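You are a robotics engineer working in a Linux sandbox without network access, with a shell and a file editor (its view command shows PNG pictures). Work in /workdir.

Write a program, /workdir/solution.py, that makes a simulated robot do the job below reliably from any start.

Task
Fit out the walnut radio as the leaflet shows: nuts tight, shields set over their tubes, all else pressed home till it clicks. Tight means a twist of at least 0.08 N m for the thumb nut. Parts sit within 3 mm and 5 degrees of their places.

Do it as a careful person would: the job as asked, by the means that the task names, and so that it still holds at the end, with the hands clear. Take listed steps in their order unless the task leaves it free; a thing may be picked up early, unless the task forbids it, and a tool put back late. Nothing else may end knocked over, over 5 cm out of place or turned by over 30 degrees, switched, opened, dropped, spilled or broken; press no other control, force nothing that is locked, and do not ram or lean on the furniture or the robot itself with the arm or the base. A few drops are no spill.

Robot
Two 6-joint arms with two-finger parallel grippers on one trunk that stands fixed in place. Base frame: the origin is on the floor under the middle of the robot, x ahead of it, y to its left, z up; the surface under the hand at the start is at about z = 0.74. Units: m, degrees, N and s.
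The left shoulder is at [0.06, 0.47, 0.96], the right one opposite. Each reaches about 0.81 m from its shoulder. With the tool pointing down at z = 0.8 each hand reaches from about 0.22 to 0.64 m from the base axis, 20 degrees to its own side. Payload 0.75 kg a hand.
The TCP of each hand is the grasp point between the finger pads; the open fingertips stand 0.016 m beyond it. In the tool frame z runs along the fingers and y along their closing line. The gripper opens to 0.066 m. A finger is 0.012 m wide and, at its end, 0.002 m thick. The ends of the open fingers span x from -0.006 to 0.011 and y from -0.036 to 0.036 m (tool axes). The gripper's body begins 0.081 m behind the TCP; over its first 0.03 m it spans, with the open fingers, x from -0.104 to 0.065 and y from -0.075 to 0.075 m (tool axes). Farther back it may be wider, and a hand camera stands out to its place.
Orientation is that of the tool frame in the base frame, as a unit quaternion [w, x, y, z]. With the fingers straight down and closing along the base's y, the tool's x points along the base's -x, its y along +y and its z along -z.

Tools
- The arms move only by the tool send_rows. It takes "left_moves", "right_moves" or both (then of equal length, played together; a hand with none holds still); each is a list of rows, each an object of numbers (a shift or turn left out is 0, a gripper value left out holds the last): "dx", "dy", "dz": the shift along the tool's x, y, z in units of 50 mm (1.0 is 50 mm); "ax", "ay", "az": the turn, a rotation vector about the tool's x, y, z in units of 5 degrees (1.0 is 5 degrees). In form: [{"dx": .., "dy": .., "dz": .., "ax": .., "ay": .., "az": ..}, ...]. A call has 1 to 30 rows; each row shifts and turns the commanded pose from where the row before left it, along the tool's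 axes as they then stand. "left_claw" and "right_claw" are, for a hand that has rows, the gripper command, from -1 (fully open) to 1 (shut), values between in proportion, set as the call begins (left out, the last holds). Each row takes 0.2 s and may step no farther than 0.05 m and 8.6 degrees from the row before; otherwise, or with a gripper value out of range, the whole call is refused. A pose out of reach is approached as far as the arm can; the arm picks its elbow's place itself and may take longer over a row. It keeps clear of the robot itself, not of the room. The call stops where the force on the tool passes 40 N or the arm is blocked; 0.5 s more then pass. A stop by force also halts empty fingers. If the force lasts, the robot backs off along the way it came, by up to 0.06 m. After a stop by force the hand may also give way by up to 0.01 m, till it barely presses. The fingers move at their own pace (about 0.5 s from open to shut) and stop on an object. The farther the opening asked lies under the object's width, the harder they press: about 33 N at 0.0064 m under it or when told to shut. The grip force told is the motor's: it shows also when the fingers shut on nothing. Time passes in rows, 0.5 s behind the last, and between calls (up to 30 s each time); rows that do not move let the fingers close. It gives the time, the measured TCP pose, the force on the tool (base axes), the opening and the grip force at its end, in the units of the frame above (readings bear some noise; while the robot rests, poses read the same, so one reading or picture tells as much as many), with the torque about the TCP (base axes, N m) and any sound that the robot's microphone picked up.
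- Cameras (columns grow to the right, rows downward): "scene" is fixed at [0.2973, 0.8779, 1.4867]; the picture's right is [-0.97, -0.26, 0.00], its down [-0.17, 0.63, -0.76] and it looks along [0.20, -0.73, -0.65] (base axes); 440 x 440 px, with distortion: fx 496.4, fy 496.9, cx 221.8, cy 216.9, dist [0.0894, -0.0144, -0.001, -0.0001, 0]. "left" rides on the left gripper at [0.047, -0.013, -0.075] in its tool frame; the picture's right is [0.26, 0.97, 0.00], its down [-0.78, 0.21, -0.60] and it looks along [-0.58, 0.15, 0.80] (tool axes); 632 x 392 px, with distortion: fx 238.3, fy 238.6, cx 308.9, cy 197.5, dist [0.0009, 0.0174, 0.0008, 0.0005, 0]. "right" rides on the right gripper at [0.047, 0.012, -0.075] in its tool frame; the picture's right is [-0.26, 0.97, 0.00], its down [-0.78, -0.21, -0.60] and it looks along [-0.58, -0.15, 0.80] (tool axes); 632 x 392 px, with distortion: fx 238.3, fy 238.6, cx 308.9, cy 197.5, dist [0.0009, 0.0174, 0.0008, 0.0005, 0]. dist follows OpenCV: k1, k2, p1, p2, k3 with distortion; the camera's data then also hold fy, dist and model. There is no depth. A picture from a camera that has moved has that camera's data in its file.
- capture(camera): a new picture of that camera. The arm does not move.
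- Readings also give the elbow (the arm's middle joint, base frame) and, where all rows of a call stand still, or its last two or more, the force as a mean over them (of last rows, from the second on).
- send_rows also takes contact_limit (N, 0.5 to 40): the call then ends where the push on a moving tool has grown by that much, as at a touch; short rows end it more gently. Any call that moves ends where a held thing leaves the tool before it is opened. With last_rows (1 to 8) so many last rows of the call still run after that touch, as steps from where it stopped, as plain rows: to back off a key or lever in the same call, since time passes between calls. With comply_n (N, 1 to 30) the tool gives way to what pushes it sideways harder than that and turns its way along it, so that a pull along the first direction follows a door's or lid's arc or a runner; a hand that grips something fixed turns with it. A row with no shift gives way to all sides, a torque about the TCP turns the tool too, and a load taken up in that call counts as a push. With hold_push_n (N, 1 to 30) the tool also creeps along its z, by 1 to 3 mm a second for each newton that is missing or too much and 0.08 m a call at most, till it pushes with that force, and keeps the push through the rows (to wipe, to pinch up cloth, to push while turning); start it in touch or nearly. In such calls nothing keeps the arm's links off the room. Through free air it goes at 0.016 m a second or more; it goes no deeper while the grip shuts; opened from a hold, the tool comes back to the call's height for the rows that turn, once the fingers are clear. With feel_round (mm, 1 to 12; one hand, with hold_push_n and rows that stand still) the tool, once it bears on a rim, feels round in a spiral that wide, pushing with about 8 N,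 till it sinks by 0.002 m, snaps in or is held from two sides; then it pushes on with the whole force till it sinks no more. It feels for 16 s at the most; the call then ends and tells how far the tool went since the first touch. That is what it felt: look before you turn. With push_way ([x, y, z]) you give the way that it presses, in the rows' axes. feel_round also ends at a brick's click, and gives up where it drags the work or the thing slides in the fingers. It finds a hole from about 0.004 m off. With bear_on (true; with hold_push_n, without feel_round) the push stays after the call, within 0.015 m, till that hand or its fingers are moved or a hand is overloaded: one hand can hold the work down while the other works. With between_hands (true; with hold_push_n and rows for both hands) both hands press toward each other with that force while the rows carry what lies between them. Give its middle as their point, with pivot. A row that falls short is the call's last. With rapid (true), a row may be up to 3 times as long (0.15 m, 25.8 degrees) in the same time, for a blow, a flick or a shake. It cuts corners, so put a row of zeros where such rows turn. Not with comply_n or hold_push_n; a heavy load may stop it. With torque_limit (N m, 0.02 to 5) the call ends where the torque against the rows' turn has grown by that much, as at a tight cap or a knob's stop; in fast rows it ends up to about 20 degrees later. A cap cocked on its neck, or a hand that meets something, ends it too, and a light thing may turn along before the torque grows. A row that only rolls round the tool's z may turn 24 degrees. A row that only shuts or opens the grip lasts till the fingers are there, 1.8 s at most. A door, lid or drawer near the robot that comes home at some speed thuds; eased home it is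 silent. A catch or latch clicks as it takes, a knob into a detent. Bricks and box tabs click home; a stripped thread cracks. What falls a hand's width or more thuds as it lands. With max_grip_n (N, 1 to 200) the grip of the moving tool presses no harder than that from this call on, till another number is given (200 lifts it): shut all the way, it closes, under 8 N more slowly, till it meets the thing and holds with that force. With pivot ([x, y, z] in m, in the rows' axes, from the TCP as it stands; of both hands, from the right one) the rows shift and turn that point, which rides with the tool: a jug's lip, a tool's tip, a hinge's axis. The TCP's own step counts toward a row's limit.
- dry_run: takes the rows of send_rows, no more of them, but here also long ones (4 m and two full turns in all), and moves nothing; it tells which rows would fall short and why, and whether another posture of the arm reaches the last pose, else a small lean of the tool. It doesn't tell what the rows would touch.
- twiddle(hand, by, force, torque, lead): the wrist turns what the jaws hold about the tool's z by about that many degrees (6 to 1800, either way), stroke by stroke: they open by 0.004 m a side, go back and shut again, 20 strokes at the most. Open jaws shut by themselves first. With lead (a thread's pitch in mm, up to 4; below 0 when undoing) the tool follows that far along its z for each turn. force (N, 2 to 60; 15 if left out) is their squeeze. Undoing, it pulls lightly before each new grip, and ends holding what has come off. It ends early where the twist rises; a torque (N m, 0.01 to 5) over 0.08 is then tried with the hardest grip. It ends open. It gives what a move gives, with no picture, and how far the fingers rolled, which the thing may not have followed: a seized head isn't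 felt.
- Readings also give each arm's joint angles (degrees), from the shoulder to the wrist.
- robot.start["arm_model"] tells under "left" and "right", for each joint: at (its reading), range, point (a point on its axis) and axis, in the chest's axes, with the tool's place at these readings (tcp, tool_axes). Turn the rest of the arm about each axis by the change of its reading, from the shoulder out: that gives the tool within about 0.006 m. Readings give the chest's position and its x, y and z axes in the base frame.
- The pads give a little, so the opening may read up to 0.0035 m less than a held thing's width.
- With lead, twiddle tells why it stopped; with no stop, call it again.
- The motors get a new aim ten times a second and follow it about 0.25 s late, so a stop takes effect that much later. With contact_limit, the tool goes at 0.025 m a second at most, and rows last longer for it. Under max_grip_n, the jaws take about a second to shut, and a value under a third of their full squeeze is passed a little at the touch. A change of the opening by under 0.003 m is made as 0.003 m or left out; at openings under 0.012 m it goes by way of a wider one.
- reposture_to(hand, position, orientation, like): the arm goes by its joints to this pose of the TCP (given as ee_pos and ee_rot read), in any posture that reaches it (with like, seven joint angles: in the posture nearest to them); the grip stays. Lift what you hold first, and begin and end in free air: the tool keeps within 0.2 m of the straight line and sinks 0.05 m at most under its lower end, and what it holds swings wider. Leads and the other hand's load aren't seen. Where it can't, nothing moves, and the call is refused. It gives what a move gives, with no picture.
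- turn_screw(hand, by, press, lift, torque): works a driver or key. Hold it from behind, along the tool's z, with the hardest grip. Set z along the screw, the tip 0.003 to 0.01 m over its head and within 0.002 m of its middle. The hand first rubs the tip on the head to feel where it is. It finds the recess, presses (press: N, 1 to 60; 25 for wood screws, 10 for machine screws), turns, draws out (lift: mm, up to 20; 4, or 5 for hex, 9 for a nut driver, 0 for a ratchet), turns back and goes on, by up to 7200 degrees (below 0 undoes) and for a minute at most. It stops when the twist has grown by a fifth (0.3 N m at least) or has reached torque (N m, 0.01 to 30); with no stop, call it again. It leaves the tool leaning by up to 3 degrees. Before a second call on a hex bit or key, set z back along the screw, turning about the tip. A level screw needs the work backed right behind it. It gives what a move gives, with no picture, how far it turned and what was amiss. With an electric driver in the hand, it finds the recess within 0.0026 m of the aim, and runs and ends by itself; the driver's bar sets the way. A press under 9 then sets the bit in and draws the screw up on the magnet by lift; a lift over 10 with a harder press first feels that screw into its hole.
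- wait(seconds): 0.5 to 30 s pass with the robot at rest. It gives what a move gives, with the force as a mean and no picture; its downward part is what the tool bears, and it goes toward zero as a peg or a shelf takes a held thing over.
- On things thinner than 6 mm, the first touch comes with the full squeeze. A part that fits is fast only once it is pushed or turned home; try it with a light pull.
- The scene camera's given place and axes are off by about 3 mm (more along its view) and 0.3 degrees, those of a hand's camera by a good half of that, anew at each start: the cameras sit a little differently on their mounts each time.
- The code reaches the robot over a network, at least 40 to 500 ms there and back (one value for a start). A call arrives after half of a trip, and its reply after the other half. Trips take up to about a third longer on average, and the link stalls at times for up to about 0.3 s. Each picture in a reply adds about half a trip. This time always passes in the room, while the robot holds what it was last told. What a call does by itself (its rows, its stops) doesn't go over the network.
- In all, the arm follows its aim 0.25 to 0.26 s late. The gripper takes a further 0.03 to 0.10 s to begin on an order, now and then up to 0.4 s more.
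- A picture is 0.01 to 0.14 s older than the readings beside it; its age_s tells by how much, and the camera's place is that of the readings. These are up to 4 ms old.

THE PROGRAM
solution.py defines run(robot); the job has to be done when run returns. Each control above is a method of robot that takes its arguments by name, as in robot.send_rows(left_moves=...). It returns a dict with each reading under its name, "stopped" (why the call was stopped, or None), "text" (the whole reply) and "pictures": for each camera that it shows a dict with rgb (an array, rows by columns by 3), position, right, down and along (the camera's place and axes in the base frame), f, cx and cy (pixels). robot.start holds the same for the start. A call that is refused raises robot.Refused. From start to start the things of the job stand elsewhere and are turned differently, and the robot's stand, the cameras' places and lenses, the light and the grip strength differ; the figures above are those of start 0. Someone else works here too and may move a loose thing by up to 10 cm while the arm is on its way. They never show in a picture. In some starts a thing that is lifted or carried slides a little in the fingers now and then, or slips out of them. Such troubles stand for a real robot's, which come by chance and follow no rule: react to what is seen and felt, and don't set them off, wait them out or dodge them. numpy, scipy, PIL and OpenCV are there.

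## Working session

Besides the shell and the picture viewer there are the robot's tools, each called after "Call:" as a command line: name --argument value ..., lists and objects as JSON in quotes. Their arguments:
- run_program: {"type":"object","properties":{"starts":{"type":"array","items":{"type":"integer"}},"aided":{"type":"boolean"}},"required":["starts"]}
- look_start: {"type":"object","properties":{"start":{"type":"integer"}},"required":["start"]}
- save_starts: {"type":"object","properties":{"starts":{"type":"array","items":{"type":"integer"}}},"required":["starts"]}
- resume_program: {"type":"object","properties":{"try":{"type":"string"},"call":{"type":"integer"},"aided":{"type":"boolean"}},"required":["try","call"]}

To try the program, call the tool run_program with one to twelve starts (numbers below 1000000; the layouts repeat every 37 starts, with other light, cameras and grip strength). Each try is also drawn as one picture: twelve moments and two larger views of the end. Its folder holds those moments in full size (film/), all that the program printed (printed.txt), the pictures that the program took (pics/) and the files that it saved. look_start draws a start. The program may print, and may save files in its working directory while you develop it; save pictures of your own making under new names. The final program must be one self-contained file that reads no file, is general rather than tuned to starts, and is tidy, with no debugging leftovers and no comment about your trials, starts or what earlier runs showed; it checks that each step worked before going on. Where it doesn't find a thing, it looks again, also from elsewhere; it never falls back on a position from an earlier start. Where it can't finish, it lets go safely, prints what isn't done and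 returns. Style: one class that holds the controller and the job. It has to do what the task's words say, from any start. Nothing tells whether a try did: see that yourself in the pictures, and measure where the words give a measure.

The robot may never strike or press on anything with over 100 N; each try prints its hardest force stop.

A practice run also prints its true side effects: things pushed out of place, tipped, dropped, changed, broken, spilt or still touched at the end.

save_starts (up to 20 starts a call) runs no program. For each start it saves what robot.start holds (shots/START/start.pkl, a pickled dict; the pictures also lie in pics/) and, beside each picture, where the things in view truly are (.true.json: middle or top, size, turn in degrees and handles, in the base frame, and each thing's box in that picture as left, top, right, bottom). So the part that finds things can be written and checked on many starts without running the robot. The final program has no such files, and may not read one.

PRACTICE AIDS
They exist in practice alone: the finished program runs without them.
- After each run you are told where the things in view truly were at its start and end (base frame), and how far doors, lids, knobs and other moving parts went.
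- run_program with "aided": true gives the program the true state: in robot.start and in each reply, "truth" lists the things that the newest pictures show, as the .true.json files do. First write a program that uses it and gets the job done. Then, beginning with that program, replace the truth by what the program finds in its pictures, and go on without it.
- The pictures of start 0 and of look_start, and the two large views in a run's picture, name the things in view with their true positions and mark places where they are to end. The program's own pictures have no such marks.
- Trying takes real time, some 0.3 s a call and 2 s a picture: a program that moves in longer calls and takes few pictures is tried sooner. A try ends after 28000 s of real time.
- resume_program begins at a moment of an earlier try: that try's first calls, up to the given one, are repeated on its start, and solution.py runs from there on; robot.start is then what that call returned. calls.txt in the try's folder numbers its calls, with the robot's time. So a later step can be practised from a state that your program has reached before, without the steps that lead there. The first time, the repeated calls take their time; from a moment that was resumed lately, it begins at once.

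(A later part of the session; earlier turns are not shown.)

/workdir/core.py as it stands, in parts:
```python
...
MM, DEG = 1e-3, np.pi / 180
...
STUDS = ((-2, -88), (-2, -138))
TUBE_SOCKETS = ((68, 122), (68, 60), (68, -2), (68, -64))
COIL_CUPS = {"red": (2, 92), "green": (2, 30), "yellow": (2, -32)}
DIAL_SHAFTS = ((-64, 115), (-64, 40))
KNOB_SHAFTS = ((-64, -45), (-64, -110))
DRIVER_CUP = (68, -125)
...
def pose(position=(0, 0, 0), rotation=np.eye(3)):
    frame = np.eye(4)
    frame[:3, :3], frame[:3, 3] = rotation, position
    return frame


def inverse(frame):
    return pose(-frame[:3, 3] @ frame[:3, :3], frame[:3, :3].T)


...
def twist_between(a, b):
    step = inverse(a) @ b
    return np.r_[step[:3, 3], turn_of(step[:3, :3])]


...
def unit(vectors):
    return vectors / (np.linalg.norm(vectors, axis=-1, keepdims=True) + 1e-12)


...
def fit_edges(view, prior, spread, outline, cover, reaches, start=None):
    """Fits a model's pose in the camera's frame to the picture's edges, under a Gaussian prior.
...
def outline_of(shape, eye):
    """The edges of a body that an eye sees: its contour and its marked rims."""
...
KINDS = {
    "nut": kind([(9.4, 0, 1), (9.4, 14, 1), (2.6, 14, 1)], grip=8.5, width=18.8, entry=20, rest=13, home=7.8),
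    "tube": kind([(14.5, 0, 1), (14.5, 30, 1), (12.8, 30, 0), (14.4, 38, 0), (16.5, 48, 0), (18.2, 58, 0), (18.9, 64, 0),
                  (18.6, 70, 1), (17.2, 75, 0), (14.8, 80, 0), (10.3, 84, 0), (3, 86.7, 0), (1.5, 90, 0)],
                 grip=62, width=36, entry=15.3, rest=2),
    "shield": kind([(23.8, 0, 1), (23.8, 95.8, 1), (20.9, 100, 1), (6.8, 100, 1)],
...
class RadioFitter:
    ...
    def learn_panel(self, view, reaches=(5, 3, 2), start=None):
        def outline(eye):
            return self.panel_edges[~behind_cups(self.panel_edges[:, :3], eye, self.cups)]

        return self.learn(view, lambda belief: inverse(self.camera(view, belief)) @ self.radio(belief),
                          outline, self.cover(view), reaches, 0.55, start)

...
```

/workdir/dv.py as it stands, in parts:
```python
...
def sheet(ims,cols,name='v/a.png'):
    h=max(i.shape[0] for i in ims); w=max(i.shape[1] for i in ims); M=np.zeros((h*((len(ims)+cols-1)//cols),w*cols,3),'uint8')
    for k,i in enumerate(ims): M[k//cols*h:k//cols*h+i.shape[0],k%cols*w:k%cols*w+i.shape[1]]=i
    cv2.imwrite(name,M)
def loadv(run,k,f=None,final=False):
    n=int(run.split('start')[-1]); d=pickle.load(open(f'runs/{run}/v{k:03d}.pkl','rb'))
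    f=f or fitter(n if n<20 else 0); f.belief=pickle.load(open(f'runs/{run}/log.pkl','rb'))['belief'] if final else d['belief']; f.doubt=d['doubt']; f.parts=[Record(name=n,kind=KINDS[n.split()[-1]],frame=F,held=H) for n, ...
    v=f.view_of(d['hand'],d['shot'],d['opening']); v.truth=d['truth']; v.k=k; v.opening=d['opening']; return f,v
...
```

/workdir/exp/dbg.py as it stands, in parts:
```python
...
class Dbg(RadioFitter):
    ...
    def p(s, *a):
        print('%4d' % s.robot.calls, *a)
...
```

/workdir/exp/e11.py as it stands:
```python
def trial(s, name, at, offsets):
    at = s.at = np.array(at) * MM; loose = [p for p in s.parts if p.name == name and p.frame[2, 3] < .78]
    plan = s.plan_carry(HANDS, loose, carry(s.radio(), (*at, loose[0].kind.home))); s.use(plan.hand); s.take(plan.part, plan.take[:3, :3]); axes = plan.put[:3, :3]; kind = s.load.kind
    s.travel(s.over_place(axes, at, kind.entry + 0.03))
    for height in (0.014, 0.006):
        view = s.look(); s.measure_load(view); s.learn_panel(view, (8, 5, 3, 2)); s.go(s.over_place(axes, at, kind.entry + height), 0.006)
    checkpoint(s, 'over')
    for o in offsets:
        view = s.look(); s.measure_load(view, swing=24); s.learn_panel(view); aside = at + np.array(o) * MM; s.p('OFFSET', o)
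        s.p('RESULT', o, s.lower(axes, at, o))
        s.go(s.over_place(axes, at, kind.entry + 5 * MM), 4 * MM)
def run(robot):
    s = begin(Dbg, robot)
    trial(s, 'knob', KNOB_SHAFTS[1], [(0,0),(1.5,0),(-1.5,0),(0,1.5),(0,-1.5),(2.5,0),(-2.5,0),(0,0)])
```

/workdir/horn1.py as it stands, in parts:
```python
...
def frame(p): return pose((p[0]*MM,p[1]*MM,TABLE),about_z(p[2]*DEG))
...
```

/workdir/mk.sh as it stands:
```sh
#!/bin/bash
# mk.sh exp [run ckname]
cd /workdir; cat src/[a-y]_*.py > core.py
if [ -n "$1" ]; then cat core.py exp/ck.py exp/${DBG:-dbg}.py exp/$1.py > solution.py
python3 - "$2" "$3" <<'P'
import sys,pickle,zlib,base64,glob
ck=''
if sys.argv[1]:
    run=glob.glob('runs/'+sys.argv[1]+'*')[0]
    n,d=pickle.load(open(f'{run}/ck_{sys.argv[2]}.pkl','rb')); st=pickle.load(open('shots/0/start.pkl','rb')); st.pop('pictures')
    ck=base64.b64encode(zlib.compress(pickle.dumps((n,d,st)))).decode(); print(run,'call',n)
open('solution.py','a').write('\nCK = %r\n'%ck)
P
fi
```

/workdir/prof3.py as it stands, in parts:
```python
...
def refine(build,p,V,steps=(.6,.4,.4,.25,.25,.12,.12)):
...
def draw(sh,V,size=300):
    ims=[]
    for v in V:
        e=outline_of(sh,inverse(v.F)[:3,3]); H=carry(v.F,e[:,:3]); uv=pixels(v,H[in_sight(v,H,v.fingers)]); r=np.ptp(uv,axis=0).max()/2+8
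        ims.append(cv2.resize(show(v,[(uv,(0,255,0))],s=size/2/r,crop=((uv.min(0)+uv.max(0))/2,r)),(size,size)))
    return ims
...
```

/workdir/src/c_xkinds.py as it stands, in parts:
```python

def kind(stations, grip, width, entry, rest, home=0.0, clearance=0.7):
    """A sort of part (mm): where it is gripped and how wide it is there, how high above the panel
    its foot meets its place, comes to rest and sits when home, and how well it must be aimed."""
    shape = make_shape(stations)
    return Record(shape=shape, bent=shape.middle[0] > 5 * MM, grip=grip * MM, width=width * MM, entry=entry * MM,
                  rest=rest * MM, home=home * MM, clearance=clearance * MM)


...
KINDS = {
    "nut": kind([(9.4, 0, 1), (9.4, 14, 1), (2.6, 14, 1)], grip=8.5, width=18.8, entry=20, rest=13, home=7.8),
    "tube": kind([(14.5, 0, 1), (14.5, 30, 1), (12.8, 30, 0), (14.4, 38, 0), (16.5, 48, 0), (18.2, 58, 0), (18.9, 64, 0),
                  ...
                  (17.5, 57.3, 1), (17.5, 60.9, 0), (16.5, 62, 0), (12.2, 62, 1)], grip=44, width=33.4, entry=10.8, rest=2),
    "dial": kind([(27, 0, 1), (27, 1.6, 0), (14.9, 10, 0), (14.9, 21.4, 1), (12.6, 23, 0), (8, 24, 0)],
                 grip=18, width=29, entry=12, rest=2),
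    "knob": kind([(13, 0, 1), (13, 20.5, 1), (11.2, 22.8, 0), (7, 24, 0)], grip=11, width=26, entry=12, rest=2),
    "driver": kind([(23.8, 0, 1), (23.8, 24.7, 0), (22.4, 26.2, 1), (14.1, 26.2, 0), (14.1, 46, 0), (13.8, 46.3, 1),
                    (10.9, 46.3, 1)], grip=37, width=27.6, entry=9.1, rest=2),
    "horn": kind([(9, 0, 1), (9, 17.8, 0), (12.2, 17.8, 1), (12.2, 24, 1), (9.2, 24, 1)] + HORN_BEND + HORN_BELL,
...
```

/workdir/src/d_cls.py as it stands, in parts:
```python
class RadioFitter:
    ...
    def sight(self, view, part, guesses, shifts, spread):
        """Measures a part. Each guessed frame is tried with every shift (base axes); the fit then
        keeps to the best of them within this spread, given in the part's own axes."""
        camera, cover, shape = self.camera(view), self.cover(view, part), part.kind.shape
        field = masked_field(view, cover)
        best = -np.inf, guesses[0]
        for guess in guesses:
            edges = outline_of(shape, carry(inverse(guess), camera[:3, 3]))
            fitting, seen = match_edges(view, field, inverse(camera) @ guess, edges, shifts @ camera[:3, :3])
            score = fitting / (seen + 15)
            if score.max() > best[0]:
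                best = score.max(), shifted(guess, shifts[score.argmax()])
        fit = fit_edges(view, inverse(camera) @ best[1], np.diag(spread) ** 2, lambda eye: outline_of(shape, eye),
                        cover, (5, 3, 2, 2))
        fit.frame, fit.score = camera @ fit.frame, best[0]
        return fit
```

```bash
cd /workdir; grep -E "VIEW" runs/024_start1/printed.txt | awk '{printf "%s:%s ", $3,$4}'; echo; grep -E "pushed|heard|knob  " runs/024_start1/printed.txt
```

```text
nut:83 nut:84 nut:85 nut:86 nut:87 nut:88 nut:89 nut:90 tube:91 tube:92 coil:93 coil:94 coil:95 coil:96 dial:97 dial:98 dial:99 dial:100 dial:101 dial:102 knob:106 knob:107 knob:108 knob:109 knob:110 knob:111 knob:112 knob:113 driver:114 driver:115 driver:116 driver:117 driver:118 driver:119 driver:120 driver:121 
 361  v103 knob  sc0.61 sh0.89 n78 d[-0.4 -1.1  2.9] lean[0.2 0.1]
 363  v104 knob  sc0.57 sh0.89 n78 d[ 0.1  0.  -0.1] lean[0.4 0.2]
 367  pushed 8 [-0.5 -0.6  4.4  0.3  0.1] F[ 3  2 13] T0.05 w24.6 g31
 368 >> heard: snap
 368  pushed 14 [ 0.1 -0.3  3.2  0.1 -0.1] F[ 4  5 17] T0.02 w24.6 g31
```

```bash
cd /workdir; cat > prof4.py <<'E'
from prof3 import *
import prof3
seat = dict(nut=(*STUDS[1], 7.8), knob=(*KNOB_SHAFTS[1], .8), driver=(*DRIVER_CUP, 0), dial=(*DIAL_SHAFTS[1], .8), coil=(*COIL_CUPS['green'], 0), tube=(*TUBE_SOCKETS[2], 0))
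K=dict(nut=range(83,91),tube=[91,92],coil=range(93,97),dial=range(97,103),knob=range(106,114),driver=range(114,121))
def seated(n):
    V=[]
    for k in K[n]:
        f,v=loadv('024_start1',k); r=f.learn_panel(v); v.F=v.prior=r.frame@pose(np.array(seat[n])*MM); v.S=np.diag([.15*MM]*3+[.1*DEG]*2+[1e-4])**2; V.append(v)
    return V
if __name__=='__main__':
    ims=[]
    for n in sys.argv[1:]:
        V=seated(n); sh=KINDS[n].shape; D=[]
        for v in V:
            r=fit_edges(v,v.F,np.diag([3*MM]*3+[.3*DEG]*2+[1e-4])**2,lambda e:outline_of(sh,e),v.fingers,(8,5,3,2,2)); los=unit(-inverse(v.F)[:3,3]+sh.middle); d=twist_between(v.F,r.frame)[:3]*1e3; D.append(np.r_[d,d@los,r.share])
        print(n,'\n',np.round(D,1).T); ims+=draw(sh,V,300)[-5:]; ims+=[ims[0]*0]*(-len(ims)%5)
    sheet(ims,5)
E
python3 prof4.py nut coil tube; python3 prof4.py knob dial driver nut | head -18
```

```text
nut 
 [[-0.1 -0.1 -0.3 -0.5  0.1  0.  -0.1  0.1]
 [-0.2 -0.2  0.1 -0.1 -0.1 -0.3 -0.1  0.2]
 [ 1.2  1.5  1.2  1.5  0.7  1.   0.7  0.7]
 [-1.1 -1.4 -1.1 -1.5 -0.5 -0.9 -0.5 -0.3]
 [ 0.9  0.9  0.8  1.   0.9  0.9  1.   0.9]]
coil 
 [[-0.  -0.  -0.1 -0. ]
 [ 0.2  0.2 -0.   0.2]
 [ 0.5  0.6  0.6  0.6]
 [-0.2 -0.3 -0.3 -0.3]
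 [ 0.7  0.8  0.6  0.7]]
tube 
 [[-0.5 -1.8]
 [-0.9 -0.4]
 [ 0.5  1.4]
 [-1.1 -2.3]
 [ 0.6  0.6]]
knob 
 [[ -0.4  -5.7   0.4  -8.3   0.7   0.2  -0.5   0. ]
 [ -0.3  -4.3   0.1  -0.7   1.2   0.3  -0.4   0.2]
 [  1.9  10.8   1.2   8.9   0.4   1.    1.5   1.4]
 [ -1.8 -12.9  -0.5 -12.2   0.9  -0.5  -1.4  -0.4]
 [  0.7   0.3   0.6   0.4   0.6   0.7   0.5   0.6]]
dial 
 [[ 0.2  0.2 -4.1  0.5  0.4 -5.7]
 [-1.   0.6 -4.6  0.9  1.  -3. ]
 [ 1.5  1.   3.6  0.4  0.4  3.7]
 [-1.7 -0.4 -7.1  0.4  0.7 -7.4]
 [ 0.5  0.6  0.6  0.6  0.6  0.6]]
driver 
 [[ 0.1  0.3 -0.2 -0.5 -0.   0.2  0.1]
 [ 0.3  0.2 -0.1 -0.5  0.2  0.4  0.4]
 [ 0.6  0.5  0.4  0.7  0.1  0.2 -0. ]
 [-0.4 -0.2 -0.4 -1.  -0.   0.1  0.3]
 [ 0.8  0.7  0.7  0.6  0.7  0.8  0.7]]
```

View /workdir/v/a.png

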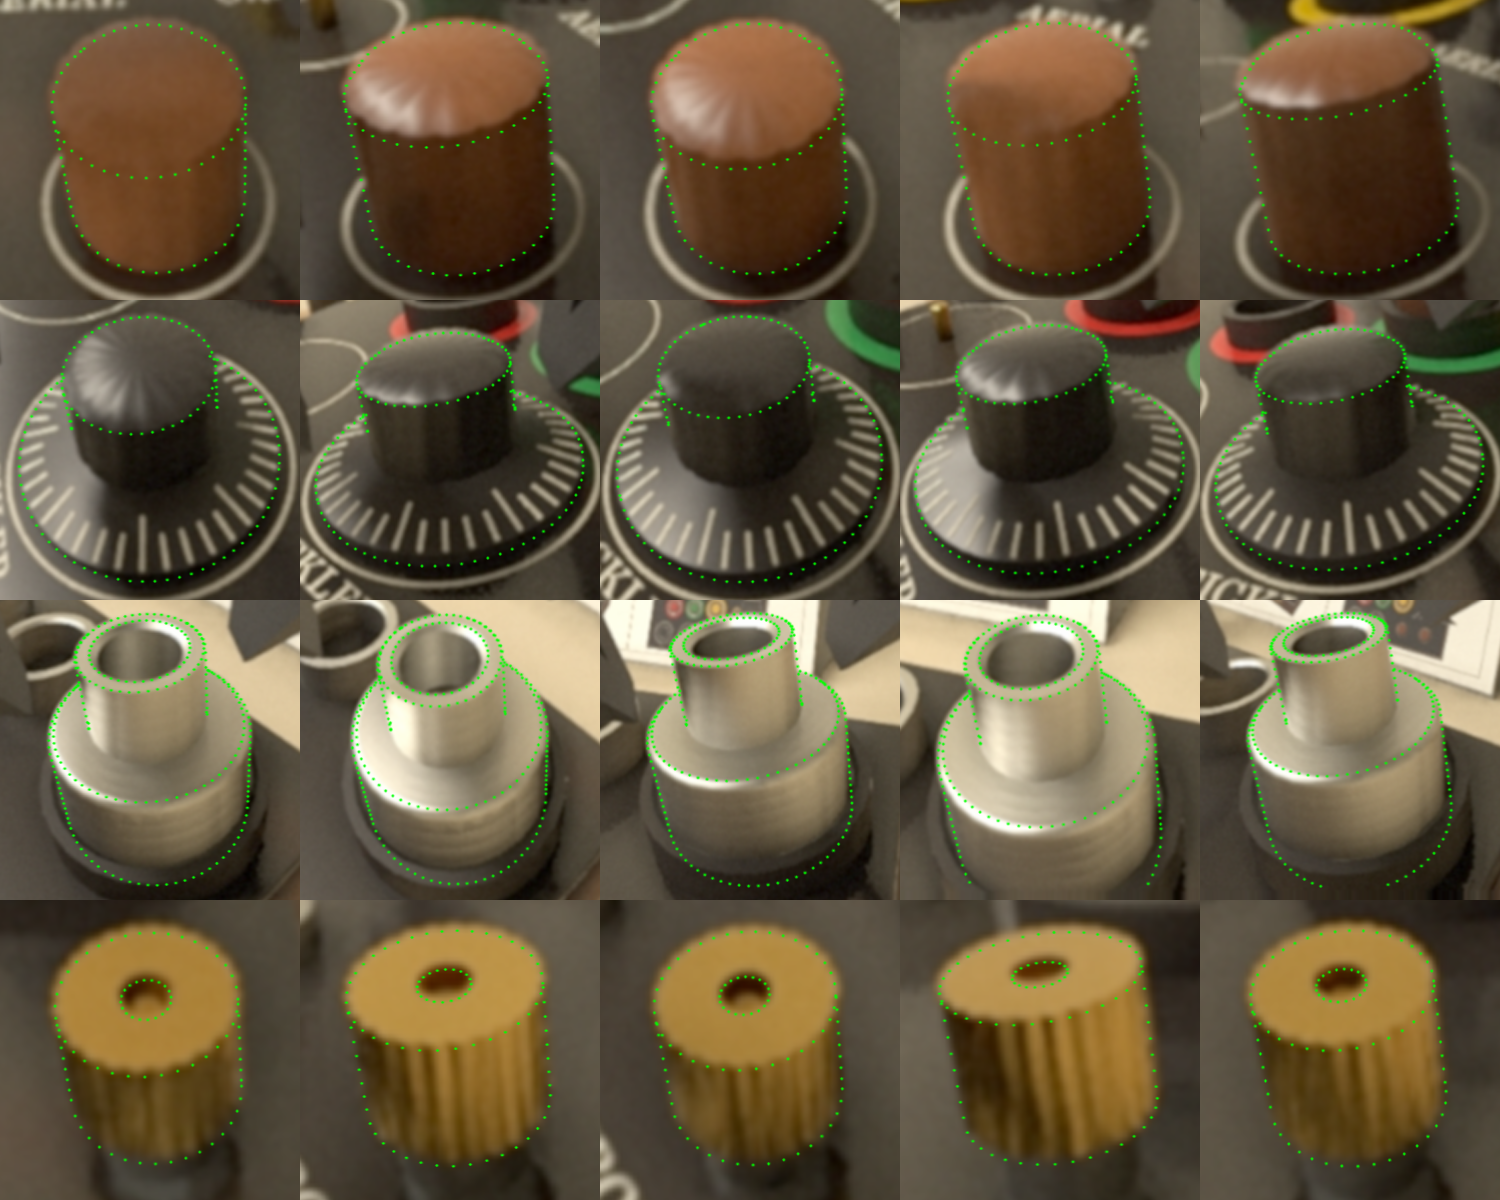

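```bash
cd /workdir; cat > prof5.py <<'E'
from prof4 import *
def up(st,z): return [(s[0],s[1]+z)+tuple(s[2:]) for s in st]
J=dict(
knob=(lambda p:up([(p[0],0,1),(p[1],p[2],1),(p[3],p[4],0),(p[5],24,0)],p[6]),[13,13.2,21.5,11.2,23,6,.2]),
dial=(lambda p:up([(27,0,1),(27,p[0],1),(p[1],p[2],0),(p[1],p[3],1),(p[4],p[5],0),(p[6],24,0)],p[7]),[2,14.9,9,21.5,12.4,23,6,.2]),
nut=(lambda p:up([(p[0],0,1),(p[0],14,1),(p[1],14,1)],p[2]),[9.5,2.6,.6]),
driver=(lambda p:up([(p[8],0,1),(p[8],p[0],0),(p[1],p[2],1),(p[3],p[2],0),(p[3],p[4],0),(p[3]-.3,p[4]+.3,1),(p[5],p[4]+.3,1)],p[6]*0),[24.7,22.4,26.4,14.1,46.2,11,0,0,23.8]),
)
ims=[]
for n in sys.argv[1:]:
    V=seated(n); print(n); sh=refine(*J[n],V,(.4,.3,.2,.1,.1)); ims+=draw(sh,V)[-5:]; D=[]
    for v in V:
        r=fit_edges(v,v.prior,np.diag([3*MM]*3+[.3*DEG]*2+[1e-4])**2,lambda e:outline_of(sh,e),v.fingers,(3,2,2)); D.append(twist_between(v.prior,r.frame)[:3]*1e3)
    print(np.round(D,1).T)
sheet(ims,5)
E
python3 prof5.py knob dial nut driver
```

```text
knob
0.611 [13.1 13.  21.9 11.5 23.   6.   0.2] 
 [(13.1, 0.2, 1.0), (13.0, 22.1, 1.0), (11.5, 23.2, 0.0), (6.0, 24.2, 0.0)]
[0.84, 0.94, 0.78, 0.8, 0.78, 0.9, 0.84, 0.81]
[[0.1, 0.0, 0.1], [0.0, 0.0, 0.0], [0.0, 0.0, 0.0], [0.1, 0.1, 0.1], [0.1, 0.0, 0.0], [0.1, 0.0, 0.0], [0.1, 0.0, 0.0], [-0.1, 0.1, 0.1]]
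[[ 0.  -0.1  0.   0.   0.4  0.2  0.2 -0.3]
 [-0.  -0.   0.   0.1  0.6  0.2  0.1 -0.2]
 [ 0.1  0.2  0.   0.2 -0.3 -0.2 -0.1  0.3]]
dial
0.494 [ 2.1 15.   9.6 21.6 13.5 23.1  6.   0.2] 
 [(27.0, 0.2, 1.0), (27.0, 2.3, 1.0), (15.0, 9.8, 0.0), (15.0, 21.8, 1.0), (13.5, 23.3, 0.0), (6.0, 24.2, 0.0)]
[0.53, 0.56, 0.62, 0.56, 0.63, 0.59]
[[0.1, 0.2, 0.1], [0.1, 0.2, 0.1], [0.1, 0.1, 0.2], [0.0, 0.2, 0.1], [0.0, 0.1, 0.1], [0.1, 0.1, 0.1]]
[[ 0.2  0.2  0.1  0.   0.   0.3]
 [ 0.4  0.5  0.2  0.2  0.1  0.1]
 [-0.1 -0.1  0.1  0.1  0.2  0.1]]
nut
0.795 [9.5 2.6 0.6] 
 [(9.5, 0.6, 1.0), (9.5, 14.6, 1.0), (2.6, 14.6, 1.0)]
[0.93, 0.94, 0.87, 0.96, 0.91, 0.93, 0.97, 0.91]
[[0.2, 0.0, 0.1], [0.2, 0.0, 0.1], [0.1, 0.1, 0.1], [0.2, -0.0, 0.1], [0.1, 0.0, 0.0], [0.2, -0.0, 0.0], [0.1, -0.0, 0.0], [0.1, 0.1, 0.1]]
[[ 0.4  0.4  0.3  0.2  0.4  0.3  0.4  0.7]
 [ 0.1  0.1  0.1 -0.1  0.5  0.2  0.2  0.5]
 [-0.  -0.1  0.1  0.2 -0.3 -0.3 -0.2 -0.4]]
driver
0.619 [25.3 22.5 27.1 14.1 46.2 10.9  0.   0.  23.9] 
 [(23.9, 0.0, 1.0), (23.9, 25.3, 0.0), (22.5, 27.1, 1.0), (14.1, 27.1, 0.0), (14.1, 46.2, 0.0), (13.8, 46.5, 1.0), (10.9, 46.5, 1.0)]
[0.83, 0.7, 0.69, 0.63, 0.63, 0.8, 0.71]
[[0.1, 0.3, 0.2], [0.3, 0.3, 0.1], [-0.1, -0.0, -0.1], [-0.1, -0.0, -0.0], [-0.2, 0.0, -0.2], [-0.1, 0.2, -0.0], [-0.1, -0.0, -0.2]]
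[[-0.   0.5 -0.1 -0.2 -0.4 -0.1 -0.1]
 [ 0.3  0.3 -0.  -0.1 -0.1  0.2  0.1]
 [ 0.2  0.  -0.1  0.  -0.1 -0.  -0.3]]
```

```bash
cd /workdir; python3 - <<'E'
p='/workdir/src/c_xkinds.py'; s=open(p).read()
s=s.replace("(9.4, 0, 1), (9.4, 14, 1), (2.6, 14, 1)], grip=8.5, width=18.8, entry=20, rest=13, home=7.8","(9.5, 0, 1), (9.5, 14, 1), (2.6, 14, 1)], grip=8.5, width=18.8, entry=20, rest=13, home=8.4")
s=s.replace("(27, 0, 1), (27, 1.6, 0), (14.9, 10, 0), (14.9, 21.4, 1), (12.6, 23, 0), (8, 24, 0)","(27, 0, 1), (27, 2.1, 0), (15, 9.6, 0), (15, 21.6, 1), (13.5, 23.1, 0), (6, 24, 0)")
s=s.replace("grip=18, width=29, entry=12, rest=2","grip=18, width=29, entry=12, rest=2.5, home=1")
s=s.replace("(13, 0, 1), (13, 20.5, 1), (11.2, 22.8, 0), (7, 24, 0)], grip=11, width=26, entry=12, rest=2","(13.1, 0, 1), (13.1, 21.9, 1), (11.5, 23, 0), (6, 24, 0)], grip=13, width=26, entry=12, rest=2.5, home=1")
s=s.replace("(23.8, 0, 1), (23.8, 24.7, 0), (22.4, 26.2, 1), (14.1, 26.2, 0), (14.1, 46, 0), (13.8, 46.3, 1),\n                    (10.9, 46.3, 1)","(23.9, 0, 1), (23.9, 25, 0), (22.5, 26.7, 1), (14.1, 26.7, 0), (14.1, 45.8, 0), (13.8, 46.1, 1),\n                    (10.9, 46.1, 1)")
s=s.replace("home=0.0","home=0.5")
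open(p,'w').write(s)
p='/workdir/src/d_cls.py'; s=open(p).read()
s=s.replace("cover, (5, 3, 2, 2))","cover, (4, 3, 2, 2))")
open(p,'w').write(s)
E
sed -i 's/\[(0,0),(1.5,0).*\])/[(0,0),(0,0),(-1.5,0),(0,1.5),(0,-1.5),(1.5,0),(0,0),(0,0)])/' exp/e11.py; ./mk.sh e11 015 dial
```

```text
runs/015_start1 call 111
```

Call:
resume_program --try "015_start1" --call 111 --aided true

```text
start 1: the program ran to its end; ended at 425 s after 75 calls; force stops 0; side effects: wireless knob1 is still touched; picture: runs/025_start1/film.png
truly, at the start (base frame, m): walnut radio middle [0.492, 0.038, 0.78], turned -90.0 degrees; tube shield middle [0.645, 0.237, 0.79], turned -79.0 degrees; tube shield middle [0.647, 0.329, 0.79], turned -114.0 degrees; thumb nut middle [0.584, -0.274, 0.747], turned -112.0 degrees; thumb nut middle [0.614, -0.345, 0.747], turned -61.0 degrees; radio tube middle [0.478, 0.321, 0.791], turned -95.0 degrees; radio tube middle [0.548, 0.316, 0.791], turned -95.0 degrees; radio tube middle [0.473, 0.251, 0.791], turned -95.0 degrees; radio tube middle [0.543, 0.246, 0.791], turned -95.0 degrees; red coil middle [0.694, 0.424, 0.771], turned -78.0 degrees; green coil middle [0.44, 0.41, 0.771], turned -85.0 degrees; yellow coil middle [0.532, 0.484, 0.771], turned -119.0 degrees; tuning dial middle [0.334, -0.133, 0.752], turned -100.0 degrees; tuning dial middle [0.37, -0.268, 0.752], turned -56.0 degrees; small knob middle [0.449, -0.169, 0.752], turned -73.0 degrees; small knob middle [0.524, -0.205, 0.752], turned -118.0 degrees
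truly, at the end (base frame, m): walnut radio middle [0.492, 0.038, 0.78], turned -90.0 degrees; tube shield middle [0.645, 0.237, 0.79], turned -79.0 degrees; tube shield middle [0.647, 0.329, 0.79], turned -114.0 degrees; thumb nut middle [0.584, -0.274, 0.747], turned -112.0 degrees; thumb nut middle [0.614, -0.345, 0.747], turned -61.0 degrees; radio tube middle [0.478, 0.321, 0.791], turned -95.0 degrees; radio tube middle [0.548, 0.316, 0.791], turned -95.0 degrees; radio tube middle [0.472, 0.252, 0.791], turned -95.0 degrees; radio tube middle [0.558, 0.037, 0.845], turned -141.0 degrees; red coil middle [0.694, 0.424, 0.771], turned -78.0 degrees; green coil middle [0.492, 0.068, 0.831], turned -119.0 degrees; yellow coil middle [0.532, 0.484, 0.771], turned -119.0 degrees; tuning dial middle [0.426, 0.078, 0.813], turned -111.0 degrees; tuning dial middle [0.37, -0.268, 0.752], turned -56.0 degrees; small knob middle [0.449, -0.169, 0.752], turned -73.0 degrees; small knob middle [0.43, -0.07, 0.828], turned -108.0 degrees
0.2  5.7 -0.1 -0.2] F[ 0 -1  0] T0.04 w23.5 g31
 139 RESULT (0, 0) True
 141  v42 knob HELD sc0.41 sh0.66 n25 d[-0.  -0.1  0.1] lean[0.3 0.2] | sc0.46 sh0.67 n26 d[-1.6 -1.8  2. ] lean[11.4 12.8]
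 141  panel v42 True 0.66 n122 tool shift [-0. -0. -0.]
 141 OFFSET (-1.5, 0)
 144  settled in 3 [ 0.3  0.2 -0.3]
 145  pushed 0.1 [-0.9 -0.4 10.4 -0.5 -0.3] F[2 4 2] T0.05 w23.5 g31
 146  pushed 0.1 [-1.1 -0.2 11.4 -0.3 -0.5] F[-4 -5 -1] T-0.02 w23.5 g31
 146 RESULT (-1.5, 0) False
 148  v43 knob HELD sc0.38 sh0.71 n27 d[-0.  -0.   0.2] lean[-0.2 -0.5] | sc0.46 sh0.68 n26 d[-0.6 -0.6 -0.3] lean[6.8 7.8]
 148  panel v43 True 0.67 n118 tool shift [-0.1 -0.1  0. ]
 148 OFFSET (0, 1.5)
 153  settled in 5 [-0.2 -0.1  0.1]
 154  pushed 0.1 [ 0.5  1.7 12.1 -0.6 -0.5] F[ 3  3 12] T0.00 w23.5 g31
 155  pushed 0.1 [-1.1 -0.3  3.6 -0.1 -0.3] F[-2 -2  0] T0.03 w23.5 g31
 155 RESULT (0, 1.5) True
 157  v44 knob HELD sc0.42 sh0.69 n27 d[-0.  -0.1  0. ] lean[0.  0.1] | sc0.48 sh0.89 n32 d[-0.9 -0.8  1.2] lean[6.4 6.4]
 157  panel v44 True 0.69 n123 tool shift [-0.  0. -0.]
 157 OFFSET (0, -1.5)
 161  settled in 4 [-0.5  0.3 -0.2]
 162  pushed 0.1 [ 3.8 -0.8 14.5 -0.8 -0.2] F[1 2 7] T0.01 w23.5 g31
 163  pushed 0.1 [ 3.4  1.2 14.4 -0.8 -0.8] F[1 2 5] T0.03 w23.5 g31
 163 RESULT (0, -1.5) False
 165  v45 knob HELD sc0.46 sh0.76 n28 d[ 0.   0.1 -0. ] lean[ 0.1 -0.1] | sc0.46 sh0.76 n29 d[ 0.   0.2 -0.1] lean[-0.2 -0.5]
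 165  panel v45 True 0.72 n130 tool shift [0. 0. 0.]
 165 OFFSET (1.5, 0)
 171  settled in 6 [ 0.3 -0.3  1.2]
 172  pushed 0.1 [ 3.1  3.5 14.5 -0.4 -0.6] F[ 0 -1 12] T-0.01 w23.3 g31
 173  pushed 0.1 [ 3.2  3.6 14.5 -0.8 -0.9] F[-4 -5  9] T0.01 w23.3 g31
 173 RESULT (1.5, 0) False
 175  v46 knob HELD sc0.45 sh0.75 n27 d[ 0.  -0.  -0.1] lean[0.  0.1] | sc0.45 sh0.76 n29 d[-0.3 -0.1 -0.3] lean[3.9 1.5]
 175  panel v46 True 0.75 n131 tool shift [0.1 0.  0. ]
 175 OFFSET (0, 0)
 178  settled in 3 [-0.7  0.2  0. ]
 179  pushed 0.1 [ 1.7  1.9 14.1 -0.5 -0.7] F[-2 -1 12] T0.03 w23.3 g31
 180  pushed 0.1 [ 1.6  1.8 14.2 -0.8 -1. ] F[-4 -2  6] T0.00 w23.3 g31
 180 RESULT (0, 0) False
 182  v47 knob HELD sc0.47 sh0.73 n27 d[-0.  0.  0.] lean[ 0.  -0.1] | sc0.47 sh0.71 n27 d[-0.  0.  0.] lean[-0.2 -0.4]
 182  panel v47 True 0.77 n138 tool shift [0. 0. 0.]
 182 OFFSET (0, 0)
 183  settled in 1 [-0.1  0.3  1.9]
 184  pushed 0.1 [ 1.9  1.6 14.3 -0.5 -0.5] F[-1 -1 13] T0.02 w23.3 g31
 185  pushed 0.1 [ 2.3  2.1 14.3 -0.7 -0.9] F[-4 -4  8] T-0.02 w23.3 g31
 185 RESULT (0, 0) False
```

```bash
cd /workdir; ls; wc -l src/*.py exp/*.py; cat mk.sh; cat src/a_head.py src/b_geo.py
```

```text
arm1.pkl
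arm1.py
arm2.py
cal1.py
cal2.py
cal3.py
cal4.py
core.py
crop.py
dv.py
elev.py
exp
fing.py
fing2.py
full.py
geo.py
horn1.py
mk.sh
mont.py
o1.txt
o2.txt
old
ortho.py
pics
poses1.pkl
poses2.pkl
poses3.pkl
prof.py
prof2.py
prof3.py
prof4.py
prof5.py
rmont.py
runs
shots
solution.py
src
start0
t1.py
t2.py
t3.py
t4.py
t5.py
t6.py
t7.py
v
vis.py
   66 src/a_head.py
   86 src/b_geo.py
  191 src/c_vis.py
   63 src/c_wshape.py
   51 src/c_xkinds.py
  261 src/d_cls.py
   92 src/f_plan.py
  133 src/g_job.py
   19 exp/ck.py
   72 exp/dbg.py
   24 exp/e1.py
   16 exp/e10.py
   14 exp/e11.py
   18 exp/e12.py
   25 exp/e2.py
    9 exp/e3.py
   29 exp/e4.py
   15 exp/e5.py
    7 exp/e6.py
   31 exp/e7.py
   23 exp/e8.py
   18 exp/e9.py
   61 exp/k.py
   15 exp/kin.py
   43 exp/lib0.py
   46 exp/lib1.py
 1428 total
#!/bin/bash
# mk.sh exp [run ckname]
cd /workdir; cat src/[a-y]_*.py > core.py
if [ -n "$1" ]; then cat core.py exp/ck.py exp/${DBG:-dbg}.py exp/$1.py > solution.py
python3 - "$2" "$3" <<'P'
import sys,pickle,zlib,base64,glob
ck=''
if sys.argv[1]:
    run=glob.glob('runs/'+sys.argv[1]+'*')[0]
    n,d=pickle.load(open(f'{run}/ck_{sys.argv[2]}.pkl','rb')); st=pickle.load(open('shots/0/start.pkl','rb')); st.pop('pictures')
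    ck=base64.b64encode(zlib.compress(pickle.dumps((n,d,st)))).decode(); print(run,'call',n)
open('solution.py','a').write('\nCK = %r\n'%ck)
P
fi
"""Fits out the walnut radio in the order of its leaflet.

Each arm is calibrated against the radio's panel with its own camera. Every part is found
on the table, measured again in the fingers, steered over its place and pressed or screwed
home, and is looked at once more before the next one is fetched.
"""
from functools import lru_cache
from types import SimpleNamespace as Record

import cv2
import numpy as np
from scipy.spatial.transform import Rotation

HANDS = ("left", "right")
MM, DEG = 1e-3, np.pi / 180
UP = np.array([0.0, 0.0, 1.0])
TABLE, PANEL = 0.740, 0.800

# The arm: link lengths, the limits that plans keep to, and its soft joints. A joint's command
# leads its reading by its sag, give or take its play; the sag grows with the wrist's reach.
UPPER_ARM, FOREARM, HAND = np.hypot(0.3, 0.06), 0.3, 0.2
ELBOW_OFFSET = np.arctan2(0.06, 0.3)
JOINT_LOW = np.array([-120, -60, 32, -130, 14, -165]) * DEG
JOINT_HIGH = np.array([120, 66, 155, 130, 118, 165]) * DEG
SAG = np.array([0, -0.1, -0.4, 0, -0.1, 0]) * DEG
SAG_PER_REACH = np.array([0, -2.2, 0, 0, 0, 0]) * DEG
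PLAY = np.array([0.17, 0.6, 0.25, 0.15, 0.15, 0.1]) * DEG
SAG_LEARNING = np.array([0.5, 0.5, 0.4, 0.15, 0.25, 0.15])
STIFFNESS = np.array([100, 275, 245, 100, 115, 100])
CAMERA_MOUNT = {"left": ((47.3, -12.7, -75.5), (-31.19, -23.92, 72.4)),
                "right": ((47.1, 12.7, -75.6), (-25.64, -33.38, 100.8))}
# Spread of one arm's errors: six joint offsets, the base's shift, the camera's shift and turn.
ARM_SPREAD = np.r_[np.array([0.5, 0.7, 0.8, 2.5, 2.0, 4.0]) * DEG, [3 * MM] * 3,
                   np.array([1.1, 1.1, 2.0]) * MM, [0.2 * DEG] * 3]
VIEW_SPREAD = np.r_[[0.3 * MM] * 3, [0.07 * DEG] * 3]

# Two convex pieces of a finger in the tool frame (mm), y counted outward from its pad.
FINGER = (np.array([[6.5, 0, 16], [-2, 0, 16], [8, 1.5, 16], [-11, 0, -41], [-12.5, 0, -44], [20, 23, -37],
                    [0, 11, -40]]) * MM,
          np.array([[25, 5.5, -49], [28, 28, -49], [11.5, 3.5, -25], [18, 25.5, -34.5], [-28, 6, -44],
                    [-20, 26, -60], [-16.5, 7.5, -76.5], [17.5, 27, -71.5]]) * MM)
# Its edges as the camera sees them: from, to, outward side, number of points.
FINGER_EDGES = (((-2, 0.1, 14.6), (-9.1, 1.9, -6.6), (-1, -1, 0), 14), ((8.8, 2.4, 14.4), (14.4, 13.5, -12), (1, 1, 1), 14),
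                ((1.2, 0, 16.2), (4.8, 0, 16.2), (0, -1, 1), 4))
# The rest of the hand as boxes (mm): palm, wrist, camera and the block opposite the camera.
HAND_BOXES = (((-32, -55, -150), (32, 55, -100)), ((-35, -35, -235), (35, 35, -150)),
              ((30, -28, -100), (65, 28, -66)), ((-106, -27, -135), (-32, 27, -81)))
FULL_OPENING = 0.066
PAD = np.array([2.5, 0, 10]) * MM

# The panel (mm): x runs from its front to its back, y to the left, z up from its face.
PANEL_FRONT, PANEL_BACK, PANEL_SIDE = -104.5, 106.2, 159.6
CABINET = np.array([109, 164]) * MM
STUDS = ((-2, -88), (-2, -138))
TUBE_SOCKETS = ((68, 122), (68, 60), (68, -2), (68, -64))
COIL_CUPS = {"red": (2, 92), "green": (2, 30), "yellow": (2, -32)}
DIAL_SHAFTS = ((-64, 115), (-64, 40))
KNOB_SHAFTS = ((-64, -45), (-64, -110))
DRIVER_CUP = (68, -125)
# Where a part is aimed at each try (mm): along the hand's heading, which its camera judges worst, and across.
RETRY_OFFSETS = ((0, 0), (0, 0), (-1.2, 0), (1.2, 0), (0, 1), (0, -1), (-2.2, 0.5), (2.2, -0.5), (-1.2, -1.2), (1.2, 1.2))
# Colour weights whose sum falls from the inside of an edge to its outside.
GREY, WOOD = np.ones(3) / 3, np.array([-1, 0, 0.5])
TINTS = {"red": np.array([1, -0.5, -0.2]), "green": np.array([-0.5, 1, 0]), "yellow": np.array([0.6, 0.6, -0.6])}
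STEP, RIDGE, CONTRAST = range(3)


# ---------------------------------------------------------------- poses and the arm

def turn(vector):
    return cv2.Rodrigues(np.asarray(vector, float))[0]


def turn_of(rotation):
    return Rotation.from_matrix(rotation).as_rotvec()


def pose(position=(0, 0, 0), rotation=np.eye(3)):
    frame = np.eye(4)
    frame[:3, :3], frame[:3, 3] = rotation, position
    return frame


def inverse(frame):
    return pose(-frame[:3, 3] @ frame[:3, :3], frame[:3, :3].T)


def carry(frame, points):
    return np.asarray(points) @ frame[:3, :3].T + frame[:3, 3]


def nudged(frame, twist):
    """The frame after a shift and a turn given in its own axes."""
    return frame @ pose(twist[:3], turn(twist[3:]))


def twist_between(a, b):
    step = inverse(a) @ b
    return np.r_[step[:3, 3], turn_of(step[:3, :3])]


def shifted(frame, shift):
    return pose(frame[:3, 3] + shift, frame[:3, :3])


def unit(vectors):
    return vectors / (np.linalg.norm(vectors, axis=-1, keepdims=True) + 1e-12)


def about_z(angle):
    c, s = np.cos(angle), np.sin(angle)
    return np.array([[c, -s, 0], [s, c, 0], [0, 0, 1.0]])


def about_y(angle):
    c, s = np.cos(angle), np.sin(angle)
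    return np.array([[c, 0, s], [0, 1.0, 0], [-s, 0, c]])


def attitude(yaw, tilt):
    """Tool axes with a level closing line, the fingers leaning from straight down toward yaw."""
    return about_z(yaw) @ about_y(np.pi - tilt)


def grid(*ranges):
    """All points of a grid; each range is half its extent and its pitch, or 0."""
    axes = [np.arange(-round(r[0] / r[1]), round(r[0] / r[1]) + 1) * r[1] if r else [0.0] for r in ranges]
    return np.stack(np.meshgrid(*axes, indexing="ij"), -1).reshape(-1, len(ranges))


def forward(shoulder, q):
    """The tool's pose at these joint angles, with each joint's origin and axis."""
    waist = about_z(q[0])
    elbow = shoulder + waist @ about_y(q[1] + ELBOW_OFFSET)[:, 2] * UPPER_ARM
    forearm = waist @ about_y(q[1] + q[2]) @ about_z(q[3])
    wrist = elbow + forearm[:, 2] * FOREARM
    tool = forearm @ about_y(q[4]) @ about_z(q[5])
    origins = np.array([shoulder, shoulder, elbow, wrist, wrist, wrist])
    axes = np.array([UP, waist[:, 1], waist[:, 1], forearm[:, 2], forearm[:, 1], tool[:, 2]])
    return pose(wrist + tool[:, 2] * HAND, tool), origins, axes


def joints_for(shoulder, tool):
    wrist = tool[:3, 3] - HAND * tool[:3, 2] - shoulder
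    bend = np.arccos(np.clip((wrist @ wrist - UPPER_ARM ** 2 - FOREARM ** 2) / (2 * UPPER_ARM * FOREARM), -1, 1))
    waist = np.arctan2(wrist[1], wrist[0])
    lean = (np.arctan2(np.hypot(wrist[0], wrist[1]), wrist[2])
            - np.arctan2(FOREARM * np.sin(bend), UPPER_ARM + FOREARM * np.cos(bend)))
    rest = (about_z(waist) @ about_y(lean + bend)).T @ tool[:3, :3]
    return np.array([waist, lean - ELBOW_OFFSET, bend + ELBOW_OFFSET, np.arctan2(rest[1, 2], rest[0, 2]),
                     np.arccos(np.clip(rest[2, 2], -1, 1)), np.arctan2(rest[2, 1], -rest[2, 0])])
```

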